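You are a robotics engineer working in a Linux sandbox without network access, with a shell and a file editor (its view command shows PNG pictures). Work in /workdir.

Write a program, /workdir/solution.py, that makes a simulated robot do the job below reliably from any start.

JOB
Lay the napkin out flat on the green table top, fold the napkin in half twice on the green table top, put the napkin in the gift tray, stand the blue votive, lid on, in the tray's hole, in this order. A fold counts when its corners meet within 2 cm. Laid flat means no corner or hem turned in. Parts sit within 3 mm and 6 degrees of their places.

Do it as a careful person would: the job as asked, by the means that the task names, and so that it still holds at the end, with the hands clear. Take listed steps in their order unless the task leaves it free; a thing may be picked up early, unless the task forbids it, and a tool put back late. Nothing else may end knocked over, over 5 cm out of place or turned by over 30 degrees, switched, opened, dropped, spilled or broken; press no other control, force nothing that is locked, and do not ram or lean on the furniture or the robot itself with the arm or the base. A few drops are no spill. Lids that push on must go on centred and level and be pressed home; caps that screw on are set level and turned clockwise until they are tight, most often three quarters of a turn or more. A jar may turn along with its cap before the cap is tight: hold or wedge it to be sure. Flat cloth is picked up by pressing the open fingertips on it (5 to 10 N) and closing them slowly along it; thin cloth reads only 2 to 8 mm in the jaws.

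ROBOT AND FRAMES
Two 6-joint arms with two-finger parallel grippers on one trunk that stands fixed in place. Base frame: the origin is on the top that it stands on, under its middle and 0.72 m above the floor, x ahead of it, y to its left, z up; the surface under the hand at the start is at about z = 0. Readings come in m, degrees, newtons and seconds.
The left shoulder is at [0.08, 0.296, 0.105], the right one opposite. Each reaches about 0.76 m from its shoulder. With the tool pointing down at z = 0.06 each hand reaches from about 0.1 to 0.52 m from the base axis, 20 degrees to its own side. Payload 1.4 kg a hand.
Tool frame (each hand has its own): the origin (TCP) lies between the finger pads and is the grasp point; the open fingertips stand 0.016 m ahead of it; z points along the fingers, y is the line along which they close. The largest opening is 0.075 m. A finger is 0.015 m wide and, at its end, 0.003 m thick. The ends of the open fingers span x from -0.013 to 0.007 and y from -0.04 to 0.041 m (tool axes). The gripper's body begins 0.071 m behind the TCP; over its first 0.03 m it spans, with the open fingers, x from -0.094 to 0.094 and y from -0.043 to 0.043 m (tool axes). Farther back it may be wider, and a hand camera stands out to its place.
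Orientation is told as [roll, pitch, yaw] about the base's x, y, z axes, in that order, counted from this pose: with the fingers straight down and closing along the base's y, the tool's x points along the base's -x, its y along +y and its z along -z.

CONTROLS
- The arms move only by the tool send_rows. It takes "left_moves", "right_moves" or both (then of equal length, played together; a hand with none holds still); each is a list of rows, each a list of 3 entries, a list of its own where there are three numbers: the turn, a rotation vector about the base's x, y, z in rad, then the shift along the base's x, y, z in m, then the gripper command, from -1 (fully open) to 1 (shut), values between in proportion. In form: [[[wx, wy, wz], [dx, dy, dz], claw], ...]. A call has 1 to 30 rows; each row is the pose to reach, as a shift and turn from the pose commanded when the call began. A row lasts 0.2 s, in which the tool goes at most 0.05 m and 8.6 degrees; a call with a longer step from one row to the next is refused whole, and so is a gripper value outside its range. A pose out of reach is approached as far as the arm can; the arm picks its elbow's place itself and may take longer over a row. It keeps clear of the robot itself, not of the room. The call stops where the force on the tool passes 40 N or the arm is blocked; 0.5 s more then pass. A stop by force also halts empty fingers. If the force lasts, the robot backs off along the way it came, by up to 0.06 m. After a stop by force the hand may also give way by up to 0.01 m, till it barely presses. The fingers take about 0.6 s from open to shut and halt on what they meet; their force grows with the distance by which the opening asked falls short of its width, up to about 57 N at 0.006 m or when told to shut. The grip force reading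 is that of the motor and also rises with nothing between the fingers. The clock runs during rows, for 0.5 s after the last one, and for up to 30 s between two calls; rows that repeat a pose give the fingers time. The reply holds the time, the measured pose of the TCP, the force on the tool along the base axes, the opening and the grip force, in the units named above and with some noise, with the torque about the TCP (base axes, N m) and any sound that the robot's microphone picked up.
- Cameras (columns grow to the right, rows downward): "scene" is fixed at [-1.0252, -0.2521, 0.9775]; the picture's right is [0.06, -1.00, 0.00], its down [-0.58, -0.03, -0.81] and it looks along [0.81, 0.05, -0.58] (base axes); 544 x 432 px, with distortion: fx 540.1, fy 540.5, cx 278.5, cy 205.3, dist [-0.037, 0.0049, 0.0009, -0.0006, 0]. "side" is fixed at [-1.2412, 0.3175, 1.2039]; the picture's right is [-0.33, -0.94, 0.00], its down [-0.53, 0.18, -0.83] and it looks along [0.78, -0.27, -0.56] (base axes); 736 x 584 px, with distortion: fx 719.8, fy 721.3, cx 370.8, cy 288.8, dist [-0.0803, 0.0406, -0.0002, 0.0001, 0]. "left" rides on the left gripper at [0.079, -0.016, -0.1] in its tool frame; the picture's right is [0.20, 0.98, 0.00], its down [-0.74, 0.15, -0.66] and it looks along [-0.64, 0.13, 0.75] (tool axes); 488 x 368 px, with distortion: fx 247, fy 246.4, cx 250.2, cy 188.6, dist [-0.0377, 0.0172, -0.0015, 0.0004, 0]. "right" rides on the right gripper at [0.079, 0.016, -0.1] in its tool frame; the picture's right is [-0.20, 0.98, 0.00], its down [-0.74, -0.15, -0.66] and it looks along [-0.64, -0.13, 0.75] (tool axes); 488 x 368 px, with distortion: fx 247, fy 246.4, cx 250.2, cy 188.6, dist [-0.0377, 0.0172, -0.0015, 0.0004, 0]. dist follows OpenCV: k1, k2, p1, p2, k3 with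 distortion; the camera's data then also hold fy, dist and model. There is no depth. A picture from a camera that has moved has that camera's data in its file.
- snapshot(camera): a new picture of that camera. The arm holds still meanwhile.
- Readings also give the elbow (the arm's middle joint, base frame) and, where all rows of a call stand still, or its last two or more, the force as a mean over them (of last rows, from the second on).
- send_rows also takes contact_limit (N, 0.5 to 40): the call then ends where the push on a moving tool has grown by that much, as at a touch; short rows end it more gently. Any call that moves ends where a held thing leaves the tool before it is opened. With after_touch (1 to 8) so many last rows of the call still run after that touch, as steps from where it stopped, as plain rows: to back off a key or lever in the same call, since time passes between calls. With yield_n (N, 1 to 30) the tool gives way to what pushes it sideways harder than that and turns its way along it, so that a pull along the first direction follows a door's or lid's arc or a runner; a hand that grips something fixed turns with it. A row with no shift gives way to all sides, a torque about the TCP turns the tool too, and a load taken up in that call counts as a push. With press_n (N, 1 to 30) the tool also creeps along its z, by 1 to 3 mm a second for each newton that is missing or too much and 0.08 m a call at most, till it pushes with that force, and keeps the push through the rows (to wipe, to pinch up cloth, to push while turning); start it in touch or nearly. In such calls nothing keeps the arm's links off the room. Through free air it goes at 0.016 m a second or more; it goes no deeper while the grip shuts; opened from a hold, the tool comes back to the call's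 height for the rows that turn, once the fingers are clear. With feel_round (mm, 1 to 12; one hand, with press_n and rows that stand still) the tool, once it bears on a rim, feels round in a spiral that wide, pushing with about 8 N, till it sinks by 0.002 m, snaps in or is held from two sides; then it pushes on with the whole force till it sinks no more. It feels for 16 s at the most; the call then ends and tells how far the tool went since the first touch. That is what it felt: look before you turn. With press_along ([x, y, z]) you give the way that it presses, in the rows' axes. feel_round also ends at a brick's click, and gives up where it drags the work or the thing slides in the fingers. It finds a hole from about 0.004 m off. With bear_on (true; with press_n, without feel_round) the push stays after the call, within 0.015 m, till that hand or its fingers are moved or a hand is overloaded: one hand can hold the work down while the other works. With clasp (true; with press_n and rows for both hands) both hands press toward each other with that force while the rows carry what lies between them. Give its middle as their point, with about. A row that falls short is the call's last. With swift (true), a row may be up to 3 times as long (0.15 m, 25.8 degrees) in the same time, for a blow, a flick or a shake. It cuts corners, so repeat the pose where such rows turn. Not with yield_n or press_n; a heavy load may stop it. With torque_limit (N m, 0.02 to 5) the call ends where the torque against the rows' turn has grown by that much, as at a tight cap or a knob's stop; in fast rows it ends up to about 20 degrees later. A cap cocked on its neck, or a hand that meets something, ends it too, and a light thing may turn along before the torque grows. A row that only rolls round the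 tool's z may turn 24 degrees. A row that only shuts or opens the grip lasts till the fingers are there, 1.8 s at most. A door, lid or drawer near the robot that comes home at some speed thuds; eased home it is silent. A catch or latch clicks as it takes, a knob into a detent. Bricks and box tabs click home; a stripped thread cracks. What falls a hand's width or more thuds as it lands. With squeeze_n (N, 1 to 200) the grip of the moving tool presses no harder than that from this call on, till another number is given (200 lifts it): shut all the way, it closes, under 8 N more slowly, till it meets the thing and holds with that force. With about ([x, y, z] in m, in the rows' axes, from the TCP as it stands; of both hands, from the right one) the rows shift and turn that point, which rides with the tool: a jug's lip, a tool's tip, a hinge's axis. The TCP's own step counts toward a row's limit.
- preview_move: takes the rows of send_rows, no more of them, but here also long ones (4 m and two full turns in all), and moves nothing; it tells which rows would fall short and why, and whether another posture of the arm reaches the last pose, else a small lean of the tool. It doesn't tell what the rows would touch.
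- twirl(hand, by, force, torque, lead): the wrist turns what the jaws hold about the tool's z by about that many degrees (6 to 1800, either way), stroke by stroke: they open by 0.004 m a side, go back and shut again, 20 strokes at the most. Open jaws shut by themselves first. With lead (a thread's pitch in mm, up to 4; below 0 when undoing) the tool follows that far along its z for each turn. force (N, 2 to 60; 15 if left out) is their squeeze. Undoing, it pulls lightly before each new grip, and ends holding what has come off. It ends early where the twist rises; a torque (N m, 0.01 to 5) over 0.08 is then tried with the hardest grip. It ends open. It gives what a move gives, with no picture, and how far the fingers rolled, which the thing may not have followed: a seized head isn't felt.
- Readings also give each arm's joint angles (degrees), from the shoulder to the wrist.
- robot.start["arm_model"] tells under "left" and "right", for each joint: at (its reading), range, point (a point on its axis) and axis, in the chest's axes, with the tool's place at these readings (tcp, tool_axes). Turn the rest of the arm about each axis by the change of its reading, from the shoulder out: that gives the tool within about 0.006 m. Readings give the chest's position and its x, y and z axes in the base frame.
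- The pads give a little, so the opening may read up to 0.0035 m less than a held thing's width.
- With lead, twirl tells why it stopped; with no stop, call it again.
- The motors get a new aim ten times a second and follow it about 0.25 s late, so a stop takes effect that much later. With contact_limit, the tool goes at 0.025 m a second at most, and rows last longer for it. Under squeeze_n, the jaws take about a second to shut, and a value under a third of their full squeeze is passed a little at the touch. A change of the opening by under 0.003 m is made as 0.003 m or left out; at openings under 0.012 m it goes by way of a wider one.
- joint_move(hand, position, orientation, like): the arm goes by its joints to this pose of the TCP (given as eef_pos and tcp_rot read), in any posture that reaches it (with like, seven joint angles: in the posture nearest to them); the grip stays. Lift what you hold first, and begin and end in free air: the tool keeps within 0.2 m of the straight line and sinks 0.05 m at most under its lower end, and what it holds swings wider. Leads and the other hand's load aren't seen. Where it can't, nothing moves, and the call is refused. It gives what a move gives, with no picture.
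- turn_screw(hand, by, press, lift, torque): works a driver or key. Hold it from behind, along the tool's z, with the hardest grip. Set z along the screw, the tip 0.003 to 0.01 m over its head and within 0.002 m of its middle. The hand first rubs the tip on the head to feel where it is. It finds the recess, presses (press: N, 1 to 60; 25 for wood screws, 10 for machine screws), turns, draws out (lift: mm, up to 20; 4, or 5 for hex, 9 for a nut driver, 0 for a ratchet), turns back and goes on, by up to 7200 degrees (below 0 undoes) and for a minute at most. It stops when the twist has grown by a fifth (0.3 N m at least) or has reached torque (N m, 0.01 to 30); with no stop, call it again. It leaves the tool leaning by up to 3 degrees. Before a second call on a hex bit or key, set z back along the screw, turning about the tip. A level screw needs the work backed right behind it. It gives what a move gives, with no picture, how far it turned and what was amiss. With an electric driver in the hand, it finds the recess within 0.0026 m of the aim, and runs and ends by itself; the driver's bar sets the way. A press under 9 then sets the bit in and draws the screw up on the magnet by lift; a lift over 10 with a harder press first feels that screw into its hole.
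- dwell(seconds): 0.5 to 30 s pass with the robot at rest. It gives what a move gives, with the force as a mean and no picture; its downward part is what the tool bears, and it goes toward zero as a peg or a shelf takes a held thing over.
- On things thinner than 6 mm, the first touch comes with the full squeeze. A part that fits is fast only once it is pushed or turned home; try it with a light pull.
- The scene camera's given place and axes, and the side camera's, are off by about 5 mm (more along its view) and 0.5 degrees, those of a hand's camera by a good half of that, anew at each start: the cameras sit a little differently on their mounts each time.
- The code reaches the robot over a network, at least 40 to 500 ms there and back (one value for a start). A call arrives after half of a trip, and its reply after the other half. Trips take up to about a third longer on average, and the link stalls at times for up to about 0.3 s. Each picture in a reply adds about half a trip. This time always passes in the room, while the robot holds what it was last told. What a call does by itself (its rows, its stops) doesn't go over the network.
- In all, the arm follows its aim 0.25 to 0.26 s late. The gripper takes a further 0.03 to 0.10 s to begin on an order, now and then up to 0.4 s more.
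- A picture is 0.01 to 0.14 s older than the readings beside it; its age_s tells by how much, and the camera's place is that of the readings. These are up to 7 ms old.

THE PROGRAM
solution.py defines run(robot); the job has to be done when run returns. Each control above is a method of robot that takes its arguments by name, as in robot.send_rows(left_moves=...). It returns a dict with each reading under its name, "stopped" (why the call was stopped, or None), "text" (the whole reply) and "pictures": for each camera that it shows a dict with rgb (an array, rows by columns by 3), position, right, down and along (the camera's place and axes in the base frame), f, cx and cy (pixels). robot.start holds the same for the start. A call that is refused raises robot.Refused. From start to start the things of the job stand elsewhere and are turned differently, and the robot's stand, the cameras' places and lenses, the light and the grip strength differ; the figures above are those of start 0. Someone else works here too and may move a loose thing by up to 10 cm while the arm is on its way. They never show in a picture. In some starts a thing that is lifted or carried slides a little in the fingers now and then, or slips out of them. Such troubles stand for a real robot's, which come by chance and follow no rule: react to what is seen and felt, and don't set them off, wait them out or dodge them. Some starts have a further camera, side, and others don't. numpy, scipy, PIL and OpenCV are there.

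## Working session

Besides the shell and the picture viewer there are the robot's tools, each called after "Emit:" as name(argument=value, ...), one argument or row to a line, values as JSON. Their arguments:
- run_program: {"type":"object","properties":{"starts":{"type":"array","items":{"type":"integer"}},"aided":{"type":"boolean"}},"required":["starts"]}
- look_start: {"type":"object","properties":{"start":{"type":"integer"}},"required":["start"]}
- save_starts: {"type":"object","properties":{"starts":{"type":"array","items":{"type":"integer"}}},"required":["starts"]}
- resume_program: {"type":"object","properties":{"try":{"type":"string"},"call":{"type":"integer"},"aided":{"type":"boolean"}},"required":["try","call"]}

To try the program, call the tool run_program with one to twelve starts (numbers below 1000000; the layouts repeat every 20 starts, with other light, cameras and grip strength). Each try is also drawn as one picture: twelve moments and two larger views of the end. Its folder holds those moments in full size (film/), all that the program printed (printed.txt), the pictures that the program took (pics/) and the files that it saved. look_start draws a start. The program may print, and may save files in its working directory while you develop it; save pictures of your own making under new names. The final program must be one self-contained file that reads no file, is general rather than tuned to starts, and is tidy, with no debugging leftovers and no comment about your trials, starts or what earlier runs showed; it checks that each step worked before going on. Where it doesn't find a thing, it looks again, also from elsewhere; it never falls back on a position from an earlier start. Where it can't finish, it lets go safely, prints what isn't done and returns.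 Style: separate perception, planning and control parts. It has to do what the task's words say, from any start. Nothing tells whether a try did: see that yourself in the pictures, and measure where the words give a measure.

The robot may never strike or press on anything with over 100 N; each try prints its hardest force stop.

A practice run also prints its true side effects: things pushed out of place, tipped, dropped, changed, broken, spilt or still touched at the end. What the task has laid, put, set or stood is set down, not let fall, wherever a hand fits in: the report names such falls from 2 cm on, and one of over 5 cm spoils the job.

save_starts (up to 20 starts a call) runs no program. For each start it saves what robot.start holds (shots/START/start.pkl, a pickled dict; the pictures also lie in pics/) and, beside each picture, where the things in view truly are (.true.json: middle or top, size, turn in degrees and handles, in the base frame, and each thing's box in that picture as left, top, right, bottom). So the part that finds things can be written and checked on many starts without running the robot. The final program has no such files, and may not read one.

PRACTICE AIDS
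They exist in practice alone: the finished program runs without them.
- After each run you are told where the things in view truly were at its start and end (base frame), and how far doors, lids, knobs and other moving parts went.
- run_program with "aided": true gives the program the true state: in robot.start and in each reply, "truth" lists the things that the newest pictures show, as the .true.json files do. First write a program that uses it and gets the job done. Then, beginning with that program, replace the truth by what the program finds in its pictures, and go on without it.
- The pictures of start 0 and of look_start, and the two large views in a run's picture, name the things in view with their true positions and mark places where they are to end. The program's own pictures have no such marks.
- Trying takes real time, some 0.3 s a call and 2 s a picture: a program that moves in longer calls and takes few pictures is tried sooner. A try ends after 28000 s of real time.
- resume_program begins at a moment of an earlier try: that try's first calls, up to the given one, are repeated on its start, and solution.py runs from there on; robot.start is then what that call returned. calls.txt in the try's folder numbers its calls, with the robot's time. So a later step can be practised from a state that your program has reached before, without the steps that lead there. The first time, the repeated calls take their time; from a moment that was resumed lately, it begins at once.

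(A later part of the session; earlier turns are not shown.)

Emit:
run_program(
  starts=[126,127,128,129,130,131,132,133,134,135,136,137],
  aided=true,
)

```text
start 126: the program ran to its end; ended at 464 s after 141 calls; force stops 0; side effects: none; picture: runs/083_start126/film.png
truly, at the start (base frame, m): napkin middle [0.142, -0.024, 0.018], its own corners [[0.116, 0.065, 0.001], [0.2, 0.022, 0.005], [0.154, -0.085, 0.029], [0.155, 0.017, 0.035]], 23% lying open; green table top top [0.199, -0.32, 0.0], turned 90.0 degrees; gift tray top [0.21, -0.707, 0.005], turned 90.0 degrees; votive candle middle [0.027, -0.549, 0.027], turned 21.0 degrees; votive lid middle [0.014, -0.653, 0.015], turned 82.0 degrees; gift tray middle [0.21, -0.67, 0.014], turned -90.0 degrees; door lever middle [0.472, 0.561, 0.301], turned to -0.0 degrees (shut 0.0, open 40.0)
truly, at the end (base frame, m): napkin middle [0.195, 0.001, 0.002], its own corners [[0.079, 0.188, 0.001], [0.041, -0.087, 0.001], [0.308, -0.188, 0.006], [0.36, 0.099, 0.001]], 89% lying open; green table top top [0.199, -0.32, 0.0], turned 90.0 degrees; gift tray top [0.21, -0.707, 0.005], turned 90.0 degrees; votive candle middle [0.027, -0.549, 0.027], turned 21.0 degrees; votive lid middle [0.014, -0.653, 0.015], turned 82.0 degrees; gift tray middle [0.21, -0.67, 0.014], turned -90.0 degrees; door lever middle [0.472, 0.561, 0.301], turned to -0.0 degrees (shut 0.0, open 40.0)
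truly, parts that move: door lever turns from 0 (shut) to 40 (open) degrees: -0 at the start, -0 to -0 on the way, -0 at the end

start 127: the program ran to its end; ended at 459 s after 142 calls; force stops 0; side effects: none; picture: runs/083_start127/film.png
truly, at the start (base frame, m): napkin middle [0.231, -0.043, 0.017], its own corners [[0.237, 0.052, 0.001], [0.303, -0.024, 0.004], [0.212, -0.098, 0.024], [0.261, -0.015, 0.035]], 23% lying open; green table top top [0.199, -0.32, 0.0], turned 90.0 degrees; gift tray top [0.21, -0.707, 0.005], turned 90.0 degrees; votive candle middle [0.05, -0.543, 0.027], turned -108.0 degrees; votive lid middle [0.012, -0.777, 0.015], turned -164.0 degrees; gift tray middle [0.21, -0.67, 0.014], turned -90.0 degrees; door lever middle [0.472, 0.561, 0.301], turned to -0.0 degrees (shut 0.0, open 40.0)
truly, at the end (base frame, m): napkin middle [0.193, -0.015, 0.003], its own corners [[0.059, 0.134, 0.001], [0.089, -0.126, 0.001], [0.345, -0.17, 0.005], [0.345, 0.139, 0.001]], 89% lying open; green table top top [0.199, -0.32, 0.0], turned 90.0 degrees; gift tray top [0.21, -0.707, 0.005], turned 90.0 degrees; votive candle middle [0.05, -0.543, 0.027], turned -108.0 degrees; votive lid middle [0.012, -0.777, 0.015], turned -164.0 degrees; gift tray middle [0.21, -0.67, 0.014], turned -90.0 degrees; door lever middle [0.472, 0.561, 0.301], turned to -0.0 degrees (shut 0.0, open 40.0)
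truly, parts that move: door lever turns from 0 (shut) to 40 (open) degrees: -0 at the start, -0 to -0 on the way, -0 at the end

start 128: the program did not end by itself; ended at 200 s after 66 calls; force stops 0; side effects: none; picture: runs/083_start128/film.png
truly, at the start (base frame, m): napkin middle [0.181, -0.02, 0.016], its own corners [[0.17, 0.084, 0.001], [0.24, 0.013, 0.001], [0.066, -0.116, 0.001], [0.273, -0.006, 0.001]], 29% lying open; green table top top [0.198, -0.32, 0.0], turned 90.0 degrees; gift tray top [0.21, -0.707, 0.005], turned 90.0 degrees; votive candle middle [0.003, -0.554, 0.027], turned 156.0 degrees; votive lid middle [0.019, -0.657, 0.015], turned -164.0 degrees; gift tray middle [0.21, -0.67, 0.014], turned -90.0 degrees; door lever middle [0.472, 0.561, 0.301], turned to -0.0 degrees (shut 0.0, open 40.0)
truly, at the end (base frame, m): napkin middle [0.19, -0.021, 0.003], its own corners [[0.371, 0.091, 0.001], [0.076, 0.155, 0.008], [0.009, -0.133, 0.001], [0.313, -0.186, 0.004]], 89% lying open; green table top top [0.198, -0.32, 0.0], turned 90.0 degrees; gift tray top [0.21, -0.707, 0.005], turned 90.0 degrees; votive candle middle [0.003, -0.554, 0.027], turned 156.0 degrees; votive lid middle [0.019, -0.657, 0.015], turned -164.0 degrees
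truly, parts that move: door lever turns from 0 (shut) to 40 (open) degrees: -0 at the start, -0 to -0 on the way, -0 at the end

start 129: the program did not end by itself; ended at 98 s after 47 calls; force stops 0; side effects: gt napkin is still touched; picture: runs/083_start129/film.png
truly, at the start (base frame, m): napkin middle [0.151, 0.006, 0.016], its own corners [[0.123, 0.09, 0.001], [0.212, 0.055, 0.011], [0.161, -0.067, 0.027], [0.189, 0.037, 0.009]], 23% lying open; green table top top [0.198, -0.32, 0.0], turned 90.0 degrees; gift tray top [0.21, -0.707, 0.005], turned 90.0 degrees; votive candle middle [0.017, -0.524, 0.027], turned -158.0 degrees; votive lid middle [0.022, -0.663, 0.015], turned 148.0 degrees; gift tray middle [0.21, -0.67, 0.014], turned -90.0 degrees; door lever middle [0.472, 0.561, 0.301], turned to -0.0 degrees (shut 0.0, open 40.0)
truly, at the end (base frame, m): napkin middle [0.215, 0.045, 0.288], its own corners [[0.185, 0.11, 0.188], [0.223, 0.098, 0.221], [0.2, -0.127, 0.299], [0.24, 0.121, 0.24]], 21% lying open; green table top top [0.198, -0.32, 0.0], turned 90.0 degrees; gift tray top [0.21, -0.707, 0.005], turned 90.0 degrees; votive candle middle [0.017, -0.524, 0.027], turned -158.0 degrees; votive lid middle [0.022, -0.663, 0.015], turned 148.0 degrees
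truly, parts that move: door lever turns from 0 (shut) to 40 (open) degrees: -0 at the start, -0 to -0 on the way, -0 at the end

start 130: the program ran to its end; ended at 473 s after 171 calls; force stops 0; side effects: none; picture: runs/083_start130/film.png
truly, at the start (base frame, m): napkin middle [0.195, 0.004, 0.019], its own corners [[0.145, 0.088, 0.001], [0.235, 0.068, 0.005], [0.209, -0.069, 0.042], [0.214, 0.065, 0.035]], 23% lying open; green table top top [0.199, -0.32, 0.0], turned 90.0 degrees; gift tray top [0.21, -0.707, 0.005], turned 90.0 degrees; votive candle middle [0.0, -0.494, 0.027], turned -99.0 degrees; votive lid middle [0.037, -0.628, 0.015], turned 66.0 degrees; gift tray middle [0.21, -0.67, 0.014], turned -90.0 degrees; door lever middle [0.472, 0.561, 0.301], turned to -0.0 degrees (shut 0.0, open 40.0)
truly, at the end (base frame, m): napkin middle [0.162, 0.053, 0.004], its own corners [[0.239, 0.196, 0.001], [0.117, 0.115, 0.001], [0.07, -0.143, 0.001], [0.353, -0.017, 0.004]], 71% lying open; gift tray top [0.21, -0.707, 0.005], turned 90.0 degrees; votive candle middle [0.0, -0.494, 0.027], turned -99.0 degrees; votive lid middle [0.037, -0.628, 0.015], turned 66.0 degrees; gift tray middle [0.21, -0.67, 0.014], turned -90.0 degrees; door lever middle [0.472, 0.561, 0.301], turned to -0.0 degrees (shut 0.0, open 40.0)
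truly, parts that move: door lever turns from 0 (shut) to 40 (open) degrees: -0 at the start, -0 to -0 on the way, -0 at the end

start 131: the program did not end by itself; ended at 89 s after 36 calls; force stops 0; side effects: none; picture: runs/083_start131/film.png
truly, at the start (base frame, m): napkin middle [0.217, -0.062, 0.018], its own corners [[0.178, 0.025, 0.001], [0.277, -0.023, 0.006], [0.212, -0.122, 0.036], [0.228, -0.022, 0.038]], 23% lying open; green table top top [0.198, -0.32, 0.0], turned 90.0 degrees; gift tray top [0.21, -0.707, 0.005], turned 90.0 degrees; votive candle middle [0.076, -0.477, 0.027], turned -94.0 degrees; votive lid middle [0.022, -0.683, 0.015], turned -132.0 degrees; gift tray middle [0.21, -0.67, 0.014], turned -90.0 degrees; door lever middle [0.472, 0.561, 0.301], turned to -0.0 degrees (shut 0.0, open 40.0)
truly, at the end (base frame, m): napkin middle [0.132, 0.033, 0.006], its own corners [[0.084, 0.166, 0.001], [0.286, 0.016, 0.008], [0.068, -0.17, 0.004], [0.209, 0.077, 0.022]], 51% lying open; green table top top [0.198, -0.32, 0.0], turned 90.0 degrees; gift tray top [0.21, -0.707, 0.005], turned 90.0 degrees; votive candle middle [0.076, -0.477, 0.027], turned -94.0 degrees; votive lid middle [0.022, -0.683, 0.015], turned -132.0 degrees
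truly, parts that move: door lever turns from 0 (shut) to 40 (open) degrees: -0 at the start, -0 to -0 on the way, -0 at the end

start 132: the program ran to its end; ended at 469 s after 172 calls; force stops 1, the hardest at 41 N; side effects: none; picture: runs/083_start132/film.png
truly, at the start (base frame, m): napkin middle [0.188, -0.05, 0.02], its own corners [[0.196, 0.054, 0.001], [0.259, -0.029, 0.002], [0.159, -0.112, 0.031], [0.248, -0.025, 0.032]], 22% lying open; green table top top [0.199, -0.32, 0.0], turned 90.0 degrees; gift tray top [0.21, -0.707, 0.005], turned 90.0 degrees; votive candle middle [0.036, -0.545, 0.027], turned 51.0 degrees; votive lid middle [0.033, -0.699, 0.015], turned 88.0 degrees; gift tray middle [0.21, -0.67, 0.014], turned -90.0 degrees; door lever middle [0.472, 0.561, 0.301], turned to -0.0 degrees (shut 0.0, open 40.0)
truly, at the end (base frame, m): napkin middle [0.203, 0.01, 0.005], its own corners [[0.366, -0.075, 0.001], [0.312, 0.173, 0.016], [0.039, 0.114, 0.017], [0.079, -0.113, 0.01]], 80% lying open; green table top top [0.199, -0.32, 0.0], turned 90.0 degrees; gift tray top [0.21, -0.707, 0.005], turned 90.0 degrees; votive candle middle [0.036, -0.545, 0.027], turned 51.0 degrees; votive lid middle [0.033, -0.699, 0.015], turned 88.0 degrees; gift tray middle [0.21, -0.67, 0.014], turned -90.0 degrees; door lever middle [0.472, 0.561, 0.301], turned to -0.0 degrees (shut 0.0, open 40.0)
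truly, parts that move: door lever turns from 0 (shut) to 40 (open) degrees: -0 at the start, -0 to -0 on the way, -0 at the end

start 133: the program ran to its end; ended at 520 s after 211 calls; force stops 0; side effects: none; picture: runs/083_start133/film.png
truly, at the start (base frame, m): napkin middle [0.163, -0.025, 0.019], its own corners [[0.136, 0.062, 0.001], [0.214, 0.025, 0.003], [0.084, -0.108, 0.002], [0.152, 0.015, 0.047]], 20% lying open; green table top top [0.199, -0.32, 0.0], turned 90.0 degrees; gift tray top [0.21, -0.707, 0.005], turned 90.0 degrees; votive candle middle [0.04, -0.598, 0.027], turned 57.0 degrees; votive lid middle [0.01, -0.736, 0.015], turned -107.0 degrees; gift tray middle [0.21, -0.67, 0.014], turned -90.0 degrees; door lever middle [0.472, 0.561, 0.301], turned to -0.0 degrees (shut 0.0, open 40.0)
truly, at the end (base frame, m): napkin middle [0.203, -0.709, 0.015], its own corners [[0.276, -0.641, 0.015], [0.227, -0.639, 0.006], [0.274, -0.63, 0.006], [0.282, -0.655, 0.007]], 22% lying open; green table top top [0.199, -0.32, 0.0], turned 90.0 degrees; gift tray top [0.21, -0.707, 0.005], turned 90.0 degrees; votive candle middle [0.211, -0.568, 0.032], turned 87.0 degrees; votive lid middle [0.211, -0.568, 0.068], turned -75.0 degrees; gift tray middle [0.21, -0.67, 0.014], turned -90.0 degrees; door lever middle [0.472, 0.561, 0.301], turned to -0.0 degrees (shut 0.0, open 40.0)
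truly, parts that move: door lever turns from 0 (shut) to 40 (open) degrees: -0 at the start, -0 to -0 on the way, -0 at the end
276 s, done: lay the napkin out flat
308 s, done: fold it in half
359 s, done: fold it in half again
433 s, done: put it in the tray
482 s, done: put the lid on the votive
516 s, done: stand the votive in the tray's hole

start 134: the program ran to its end; ended at 446 s after 161 calls; force stops 1, the hardest at 43 N; side effects: none; picture: runs/083_start134/film.png
truly, at the start (base frame, m): napkin middle [0.154, -0.04, 0.018], its own corners [[0.105, 0.036, 0.001], [0.201, 0.016, 0.006], [0.183, -0.106, 0.037], [0.167, 0.019, 0.046]], 22% lying open; green table top top [0.198, -0.32, 0.0], turned 90.0 degrees; gift tray top [0.21, -0.707, 0.005], turned 90.0 degrees; votive candle middle [0.025, -0.567, 0.027], turned -104.0 degrees; votive lid middle [0.026, -0.754, 0.015], turned -2.0 degrees; gift tray middle [0.21, -0.67, 0.014], turned -90.0 degrees; door lever middle [0.472, 0.561, 0.301], turned to -0.0 degrees (shut 0.0, open 40.0)
truly, at the end (base frame, m): napkin middle [0.189, -0.016, 0.003], its own corners [[0.06, 0.166, 0.003], [0.058, -0.122, 0.006], [0.3, -0.202, 0.001], [0.345, 0.09, 0.023]], 89% lying open; green table top top [0.198, -0.32, 0.0], turned 90.0 degrees; gift tray top [0.21, -0.707, 0.005], turned 90.0 degrees; votive candle middle [0.025, -0.567, 0.027], turned -104.0 degrees; votive lid middle [0.026, -0.754, 0.015], turned -2.0 degrees; gift tray middle [0.21, -0.67, 0.014], turned -90.0 degrees; door lever middle [0.472, 0.561, 0.301], turned to -0.0 degrees (shut 0.0, open 40.0)
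truly, parts that move: door lever turns from 0 (shut) to 40 (open) degrees: -0 at the start, -0 to -0 on the way, -0 at the end

start 135: the program ran to its end; ended at 416 s after 183 calls; force stops 0; side effects: none; picture: runs/083_start135/film.png
truly, at the start (base frame, m): napkin middle [0.171, 0.011, 0.019], its own corners [[0.202, 0.099, 0.001], [0.246, 0.009, 0.006], [0.138, -0.023, 0.036], [0.218, 0.035, 0.046]], 22% lying open; gift tray top [0.21, -0.707, 0.005], turned 90.0 degrees; votive candle middle [0.031, -0.661, 0.027], turned -30.0 degrees; votive lid middle [0.039, -0.745, 0.015], turned 91.0 degrees; gift tray middle [0.21, -0.67, 0.014], turned -90.0 degrees; door lever middle [0.472, 0.561, 0.301], turned to -0.0 degrees (shut 0.0, open 40.0)
truly, at the end (base frame, m): napkin middle [0.2, -0.711, 0.014], its own corners [[0.276, -0.63, 0.013], [0.275, -0.646, 0.009], [0.262, -0.633, 0.007], [0.205, -0.638, 0.006]], 20% lying open; green table top top [0.199, -0.32, 0.0], turned 90.0 degrees; gift tray top [0.21, -0.707, 0.005], turned 90.0 degrees; votive candle middle [0.21, -0.568, 0.032], turned -4.0 degrees; votive lid middle [0.21, -0.569, 0.068], turned 119.0 degrees; gift tray middle [0.21, -0.67, 0.014], turned -90.0 degrees; door lever middle [0.472, 0.561, 0.301], turned to -0.0 degrees (shut 0.0, open 40.0)
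truly, parts that move: door lever turns from 0 (shut) to 40 (open) degrees: -0 at the start, -0 to -0 on the way, -0 at the end
182 s, done: lay the napkin out flat
212 s, done: fold it in half
259 s, done: fold it in half again
330 s, done: put it in the tray
379 s, done: put the lid on the votive
412 s, done: stand the votive in the tray's hole

start 136: the program ran to its end; ended at 614 s after 258 calls; force stops 1, the hardest at 40 N; side effects: none; picture: runs/083_start136/film.png
truly, at the start (base frame, m): napkin middle [0.173, 0.003, 0.018], its own corners [[0.132, 0.09, 0.001], [0.229, 0.054, 0.004], [0.178, -0.069, 0.041], [0.212, 0.037, 0.027]], 23% lying open; gift tray top [0.21, -0.707, 0.005], turned 90.0 degrees; votive candle middle [0.019, -0.48, 0.027], turned 77.0 degrees; votive lid middle [0.034, -0.772, 0.015], turned -31.0 degrees; gift tray middle [0.21, -0.67, 0.014], turned -90.0 degrees; door lever middle [0.472, 0.561, 0.301], turned to -0.0 degrees (shut 0.0, open 40.0)
truly, at the end (base frame, m): napkin middle [0.203, -0.707, 0.014], its own corners [[0.296, -0.668, 0.022], [0.293, -0.656, 0.012], [0.29, -0.641, 0.006], [0.26, -0.644, 0.006]], 22% lying open; green table top top [0.198, -0.32, 0.0], turned 90.0 degrees; gift tray top [0.21, -0.707, 0.005], turned 90.0 degrees; votive candle middle [0.21, -0.567, 0.032], turned 121.0 degrees; votive lid middle [0.21, -0.567, 0.068], turned -1.0 degrees; gift tray middle [0.21, -0.67, 0.014], turned -90.0 degrees; door lever middle [0.472, 0.561, 0.301], turned to -0.0 degrees (shut 0.0, open 40.0)
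truly, parts that move: door lever turns from 0 (shut) to 40 (open) degrees: -0 at the start, -0 to -0 on the way, -0 at the end
376 s, done: lay the napkin out flat
406 s, done: fold it in half
451 s, done: fold it in half again
524 s, done: put it in the tray
576 s, done: put the lid on the votive
611 s, done: stand the votive in the tray's hole

start 137: the program ran to its end; ended at 425 s after 176 calls; force stops 0; side effects: none; picture: runs/083_start137/film.png
truly, at the start (base frame, m): napkin middle [0.207, -0.013, 0.016], its own corners [[0.198, 0.092, 0.001], [0.278, 0.022, 0.002], [0.113, -0.07, 0.001], [0.294, -0.002, 0.016]], 25% lying open; gift tray top [0.21, -0.707, 0.005], turned 90.0 degrees; votive candle middle [0.054, -0.468, 0.027], turned -45.0 degrees; votive lid middle [0.031, -0.591, 0.015], turned 166.0 degrees; gift tray middle [0.21, -0.67, 0.014], turned -90.0 degrees; door lever middle [0.472, 0.561, 0.301], turned to -0.0 degrees (shut 0.0, open 40.0)
truly, at the end (base frame, m): napkin middle [0.205, -0.707, 0.013], its own corners [[0.3, -0.647, 0.01], [0.291, -0.653, 0.006], [0.233, -0.627, 0.007], [0.302, -0.666, 0.011]], 21% lying open; green table top top [0.198, -0.32, 0.0], turned 90.0 degrees; gift tray top [0.21, -0.707, 0.005], turned 90.0 degrees; votive candle middle [0.21, -0.568, 0.032], turned -15.0 degrees; votive lid middle [0.21, -0.567, 0.068], turned 180.0 degrees; gift tray middle [0.21, -0.67, 0.014], turned -90.0 degrees; door lever middle [0.472, 0.561, 0.301], turned to -0.0 degrees (shut 0.0, open 40.0)
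truly, parts that move: door lever turns from 0 (shut) to 40 (open) degrees: -0 at the start, -0 to -0 on the way, -0 at the end
185 s, done: lay the napkin out flat
218 s, done: fold it in half
257 s, done: fold it in half again
331 s, done: put it in the tray
383 s, done: put the lid on the votive
420 s, done: stand the votive in the tray's hole
```

```bash
cd /workdir; grep -H "DONE\|END\|UNFIN\|Error" runs/083*/log.txt | cut -c15-110 | sed 's/.log.txt//; s/\[\[.*//'
```

```text
126:UNFINISHED time
126:END 0 t464 #141
127:UNFINISHED time
127:END 0 t459 #142
130:UNFINISHED time
130:END 0 t473 #171
132:UNFINISHED time
132:END 0 t469 #172
133:DONE 1 t276 #103 0.93 gaps [300, 303] spread 434 
133:DONE 2 t308 #118 0.5 gaps [7, 3] spread 314 
133:DONE 3 t359 #140 0.27 gaps [19, 6] spread 30 
133:DONE 4 t433 #166 0.22 gaps [48, 15] spread 57 
133:DONE 5 t482 #188 0.22 gaps [48, 15] spread 57 
133:DONE 6 t516 #209 0.22 gaps [48, 15] spread 57 
133:END 6 t520 #211
134:UNFINISHED time
134:END 0 t446 #161
135:DONE 1 t182 #75 0.96 gaps [303, 301] spread 434 
135:DONE 2 t212 #90 0.51 gaps [12, 28] spread 328 
135:DONE 3 t259 #111 0.27 gaps [28, 37] spread 53 
135:DONE 4 t330 #138 0.2 gaps [16, 57] spread 71 
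135:DONE 5 t379 #162 0.2 gaps [16, 57] spread 71 
135:DONE 6 t412 #181 0.2 gaps [16, 57] spread 71 
135:END 6 t415 #183
136:DONE 1 t376 #148 0.92 gaps [294, 296] spread 437 
136:DONE 2 t406 #163 0.49 gaps [13, 21] spread 316 
136:DONE 3 t451 #182 0.27 gaps [11, 15] spread 28 
136:DONE 4 t524 #209 0.22 gaps [12, 30] spread 43 
136:DONE 5 t576 #233 0.22 gaps [12, 30] spread 43 
136:DONE 6 t611 #256 0.22 gaps [12, 30] spread 43 
136:END 6 t614 #258
137:DONE 1 t185 #69 0.94 gaps [301, 300] spread 438 
137:DONE 2 t218 #84 0.49 gaps [7, 20] spread 321 
137:DONE 3 t257 #103 0.27 gaps [11, 15] spread 33 
137:DONE 4 t331 #129 0.21 gaps [64, 19] spread 79 
137:DONE 5 t383 #151 0.21 gaps [64, 19] spread 79 
137:DONE 6 t420 #174 0.21 gaps [64, 19] spread 79 
137:END 6 t424 #176
```

```bash
cd /workdir; for s in 128 129 131; do tail -2 runs/083_start$s/log.txt | cut -c1-200; tail -3 runs/083_start$s/printed.txt; done; free -m; dmesg 2>/dev/null | tail -3; cat /sys/fs/cgroup/memory.max /sys/fs/cgroup/memory.events 2>/dev/null; python lib/brief.py 083 | cut -c1-170
```

```text
   pinch r t169 #56 [339, -41] lean -45 yaw 58 tip [338, -18, 7] 0.0014 tilt -1.0 OK
   stretch False [-11, 242, 9] [-1.2, -2.2, 2.6] [-0.6, 1.2, 1.2]
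   pinch l t94 #46 [145, 97] lean -8 yaw -55 tip [142, 88, 6] 0.0042 tilt 0.2 OK
   pinch r t94 #46 [75, -127] lean 8 yaw -25 tip [70, -114, 6] 0.0016 tilt -0.3 OK
   pinch r t66 #28 [236, -119] lean 0 yaw 3 tip [234, -114, 1] 0.0017 tilt -0.7 OK
   stretch False [9, 246, -2] [0.4, -2.4, 2.3] [0.5, 1.2, 0.1]
               total        used        free      shared  buff/cache   available
Mem:            3984         343        3304          13         565        3641
Swap:              0           0           0

== start126
 s0 t5 0.25 [112 229 80 238] 0.23 | pp pr 0.53 w 0 tr -1 c 1.98 
 s1 t47 0.46 [130 252 235 295] 0.46 | CC pr 0.80 w 1 tr 1 c 1.25 
 s2 t86 0.86 [238 294 311 324] 0.82 | CC pr 1.23 w 1 tr 1 c 4.99 
 s3 t201 0.71 [271 228 288 278] 0.69 | CC pr 0.80 w 1 tr 1 c 1.22 
 s4 t241 0.87 [280 264 292 315] 0.83 | CC pr 0.91 w 1 tr 1 c 3.02 
 s5 t298 0.84 [272 294 303 262] 0.82 | CC pr 1.09 w 1 tr 1 c 3.29 
 s6 t350 0.94 [261 305 310 317] 0.89 | CC pr 0.92 w 0 tr 1 c 3.89 
 s7 t405 0.91 [311 306 300 273] 0.87 | CC pr 0.88 w 1 tr 1 c 1.67 
 s8 t455 0.94 [276 307 300 315] 0.89 | UNFINISHED time; END 0 t464 #141; 
== start127
 s0 t5 0.26 [99 231 92 257] 0.23 | pp pr 0.53 w 0 tr -1 c 1.92 
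 s1 t50 0.52 [132 308 266 241] 0.51 | pC pr 0.71 w 0 tr 1 c 1.85 
 s2 t92 0.84 [334 320 204 301] 0.79 | CC pr 0.82 w 1 tr 1 c 0.34 !the held thing left the tool; the commanded pose El Er 
 s3 t201 0.88 [331 320 209 317] 0.83 | CC pr 0.79 w 1 tr 1 c 0.66 
 s4 t248 0.85 [262 313 250 309] 0.8 | CC pr 1.13 w 1 tr 1 c 2.75 
 s5 t301 0.87 [311 244 294 316] 0.83 | CC pr 0.79 w 1 tr 1 c 0.22 
 s6 t345 0.88 [310 243 303 327] 0.86 | CC pr 0.86 w 0 tr 1 c 2.38 Er 
 s7 t402 0.88 [306 312 243 308] 0.83 | CC pr 1.43 w 1 tr -1 c 5.41 
 s8 t451 0.95 [301 319 287 308] 0.89 | UNFINISHED time; END 0 t459 #142; 
== start128
 s0 t5 0.31 [122 214 148 269] 0.29 | pp pr 0.53 w 0 tr -1 c 2.00 
 s1 t52 0.33 [171 304 133 342] 0.32 | pC pr 0.37 w 0 tr 1 c 3.63 
 s2 t104 0.66 [317 240 227 295] 0.62 | CC pr 1.55 w 1 tr 1 c 7.08 travel: ['left', 'right'] no way; no hover; 
 s3 t132 0.64 [306 239 207 286] 0.62 | CC pr 0.87 w 1 tr 1 c 6.27 Er 
== start129
 s0 t7 0.23 [100 227 80 266] 0.23 | pp pr 0.52 w 0 tr -1 c 1.91 
 s1 t45 0.31 [79 305 135 289] 0.31 | pC pr 0.76 w 0 tr 1 c 1.61 
 s2 t82 0.38 [233 167 158 301] 0.4 | pp pr 0.55 w 0 tr -1 c 2.29 
== start130
 s0 t6 0.25 [92 220 98 250] 0.23 | pp pr 0.53 w 0 tr -1 c 2.36 
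 s1 t47 0.37 [139 317 212 397] 0.37 | Cp pr 0.83 w 0 tr 1 c 1.40 
 s2 t89 0.88 [285 300 291 306] 0.86 | CC pr 1.00 w 1 tr 1 c 1.64 El 
 s3 t148 0.99 [295 313 324 313] 0.93 | CC pr 0.81 w 0 tr 1 c 2.25 
 s4 t195 0.99 [306 312 306 312] 0.95 | CC pr 1.49 w 1 tr 1 c 4.19 Er 
 s5 t250 0.98 [312 305 300 310] 0.95 | CC pr 0.87 w 1 tr 1 c 0.38 
 s6 t290 1.01 [314 307 308 313] 0.97 | CC pr 0.86 w 1 tr 1 c 2.64 
 s7 t340 0.82 [287 266 287 271] 0.77 | CC pr 1.26 w 1 tr 1 c 4.49 
 s8 t411 0.73 [285 189 291 310] 0.7 | CC pr 1.06 w 1 tr 1 c 2.14 
 s9 t463 0.75 [304 280 179 325] 0.71 | UNFINISHED time; END 0 t473 #171; 
== start131
 s0 t10 0.23 [112 213 85 227] 0.23 | pp pr 0.52 w 0 tr -1 c 2.24 
 s1 t52 0.35 [132 285 100 314] 0.34 | pC pr 0.64 w 0 tr 1 c 1.87 
== start132
 s0 t5 0.23 [96 211 105 277] 0.22 | pp pr 0.53 w 0 tr -1 c 2.14 
 s1 t48 0.40 [159 355 218 249] 0.39 | CC pr 1.10 w 1 tr 1 c 2.32 
 s2 t109 0.80 [252 282 313 329] 0.8 | CC pr 1.30 w 1 tr 1 c 4.14 Er Er 
 s3 t174 0.89 [246 301 317 313] 0.86 | CC pr 0.89 w 0 tr 1 c 2.23 
 s4 t225 0.81 [309 275 285 249] 0.79 | CC pr 1.30 w 1 tr 1 c 4.38 Er 
 s5 t278 0.96 [307 300 309 300] 0.94 | CC pr 1.40 w 1 tr 1 c 9.15 !the force on the tool passed its limit at 41 N ( through failed 0.0016 0.0016 [94, 122, 8] [102, -116, 
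 s6 t327 0.79 [271 306 265 266] 0.76 | CC pr 0.73 w 0 tr 1 c 2.36 moved left; 
 s7 t356 0.79 [263 300 263 273] 0.76 | CC pr 0.66 w 1 tr 1 c 0.34 
 s8 t391 0.70 [212 277 253 303] 0.68 | CC pr 0.80 w 1 tr 1 c 0.35 
 s9 t409 0.72 [220 276 244 305] 0.68 | CC pr 0.67 w 0 tr 1 c 1.93 
 s10 t454 0.84 [318 290 267 267] 0.8 | UNFINISHED time; END 0 t469 #172; 
== start133
 s0 t4 0.20 [83 182 97 236] 0.2 | pp pr 0.52 w 0 tr -1 c 2.26 
 s1 t41 0.21 [107 192 92 187] 0.21 | pp pr 0.51 w 0 tr -1 c 2.40 
 s2 t87 0.29 [167 312 319 406] 0.29 | pp pr 0.52 w 0 tr -1 c 3.50 
 s3 t131 0.39 [190 287 207 299] 0.38 | pC pr 0.59 w 0 tr 1 c 2.91 
 s4 t181 0.63 [308 172 266 245] 0.62 | CC pr 1.09 w 1 tr 1 c 2.73 
 s5 t230 0.90 [301 278 300 290] 0.89 | CC pr 0.95 w 1 tr 1 c 4.04 
 s6 t276 0.96 [300 301 310 304] 0.93 | DONE 1 t276 #103 0.93 gaps [300, 303] spread 434 fold done True t298 #113; 
 s7 t308 0.51 [157 307 156 313] 0.5 | DONE 2 t308 #118 0.5 gaps [7, 3] spread 314 fold done True t351 #135; 
 s8 t359 0.27 [146 173 167 152] 0.27 | DONE 3 t359 #140 0.27 gaps [19, 6] spread 30 found tray t366 #143 [210, -667, 4] tip [154, -714, 248] 0.0749 lid [1; 
 s9 t401 0.27 [159 173 166 151] 0.27 | DELIVER t409 #155; deliver done True t428 #164; found tray t433 #166 [210, -667, 3] tip [131, -667, 260] 0.0725 lid [1; in tray Tru
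== start134
 s0 t5 0.24 [98 226 92 248] 0.22 | pp pr 0.53 w 0 tr -1 c 1.96 
 s1 t50 0.35 [91 313 229 365] 0.33 | Cp pr 0.62 w 0 tr 1 c 1.66 
 s2 t96 0.80 [256 270 309 303] 0.8 | CC pr 1.50 w 1 tr 1 c 5.65 
 s3 t151 0.96 [306 310 302 300] 0.91 | CC pr 0.92 w 1 tr 1 c 4.06 
 s4 t205 0.99 [311 310 305 310] 0.95 | CC pr 0.93 w 1 tr 1 c 6.89 
 s5 t258 0.97 [326 313 297 315] 0.93 | CC pr 0.85 w 1 tr 1 c 2.49 travel: ['left', 'right'] stopped in row 1 (left hand): the arm was bl; no hover; 
 s6 t289 0.97 [303 315 303 314] 0.93 | CC pr 0.99 w 1 tr 1 c 3.46 El 
 s7 t350 0.93 [307 288 303 301] 0.89 | CC pr 1.09 w 1 tr 1 c 4.42 !the force on the tool passed its limit at 43 N ( through failed 0.001 0.0016 [106, 117, 5] [93, -109, 5
 s8 t400 0.92 [278 315 301 299] 0.88 | CC pr 0.60 w 1 tr 1 c 0.43 
 s9 t439 0.92 [289 279 317 300] 0.89 | UNFINISHED time; END 0 t446 #161; 
== start135
 s0 t5 0.23 [120 205 83 241] 0.22 | pp pr 0.53 w 0 tr -1 c 2.74 
 s1 t45 0.38 [171 334 159 280] 0.37 | CC pr 0.51 w 0 tr 1 c 0.94 
 s2 t87 0.86 [280 304 297 312] 0.84 | CC pr 1.32 w 1 tr 1 c 4.95 Er Er 
 s3 t137 0.86 [297 308 300 299] 0.84 | CC pr 1.09 w 1 tr -1 c 3.59 
 s4 t182 1.00 [310 312 305 308] 0.96 | DONE 1 t182 #75 0.96 gaps [303, 301] spread 434 fold done True t204 #85; 
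 s5 t212 0.53 [169 324 150 318] 0.51 | DONE 2 t212 #90 0.51 gaps [12, 28] spread 328 fold done True t251 #106; 
 s6 t259 0.27 [159 159 174 159] 0.27 | DONE 3 t259 #111 0.27 gaps [28, 37] spread 53 found tray t265 #114 [211, -673, 2] tip [169, -722, 255] 0.0745 lid [3; 
 s7 t299 0.27 [158 159 168 156] 0.27 | DELIVER t308 #127; deliver done True t326 #136; found tray t330 #138 [210, -675, 3] tip [151, -662, 292] 0.0738 lid [3; in tray Tru
== start136
 s0 t8 0.24 [108 233 72 269] 0.23 | pp pr 0.53 w 0 tr -1 c 1.81 
 s1 t50 0.34 [121 290 104 272] 0.32 | pp pr 0.56 w 0 tr -1 c 3.36 
 s2 t100 0.39 [123 372 139 253] 0.38 | pC pr 0.84 w 0 tr 1 c 1.36 
 s3 t144 0.78 [318 312 189 314] 0.75 | Cp pr 0.79 w 0 tr 1 c 2.97 
 s4 t193 0.84 [295 260 335 295] 0.79 | CC pr 1.31 w 1 tr 1 c 7.33 !the force on the tool passed its limit at 40 N ( through failed 0.0018 0.0018 [109, 107, 5] [85, -111, 
 s5 t243 0.90 [284 300 309 280] 0.84 | CC pr 0.65 w 1 tr 1 c 7.65 
 s6 t286 0.96 [328 313 290 297] 0.9 | CC pr 0.55 w 1 tr 1 c 0.71 
 s7 t325 0.92 [320 297 278 306] 0.86 | CC pr 1.37 w 1 tr 1 c 3.74 El 
 s8 t376 0.98 [310 304 306 317] 0.92 | DONE 1 t376 #148 0.92 gaps [294, 296] spread 437 fold done True t397 #158; 
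 s9 t406 0.52 [153 314 159 320] 0.49 | DONE 2 t406 #163 0.49 gaps [13, 21] spread 316 fold done True t448 #179; 
 s10 t451 0.28 [158 171 158 164] 0.27 | DONE 3 t451 #182 0.27 gaps [11, 15] spread 28 found tray t458 #185 [211, -676, 3] tip [169, -712, 237] 0.0749 lid [3; 
 s11 t494 0.28 [160 175 155 160] 0.27 | DELIVER t502 #198; deliver done True t520 #207; found tray t524 #209 [207, -677, 2] tip [149, -654, 318] 0.0728 lid [3; in tray Tr
== start137
 s0 t5 0.26 [183 163 208 171] 0.25 | pp pr 0.53 w 0 tr -1 c 2.32 
 s1 t45 0.32 [86 313 123 363] 0.3 | Cp pr 0.78 w 0 tr 1 c 1.59 
 s2 t88 0.65 [215 284 206 310] 0.63 | CC pr 1.41 w 1 tr 1 c 0.72 !robot's body 
 s3 t131 0.98 [306 308 307 306] 0.93 | CC pr 1.17 w 1 tr 1 c 4.78 
 s4 t185 0.97 [308 299 309 303] 0.94 | DONE 1 t185 #69 0.94 gaps [301, 300] spread 438 fold done True t207 #79; 
 s5 t218 0.52 [155 312 157 310] 0.49 | DONE 2 t218 #84 0.49 gaps [7, 20] spread 321 fold done True t254 #100; 
 s6 t257 0.27 [153 166 161 152] 0.27 | DONE 3 t257 #103 0.27 gaps [11, 15] spread 33 found tray t265 #106 [209, -671, 0] tip [160, -735, 240] 0.0749 lid [3; 
 s7 t300 0.27 [155 168 161 153] 0.27 | DELIVER t308 #118; deliver done True t326 #127; found tray t331 #129 [209, -671, 1] tip [135, -690, 278] 0.0733 lid [3; in tray Tru
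```

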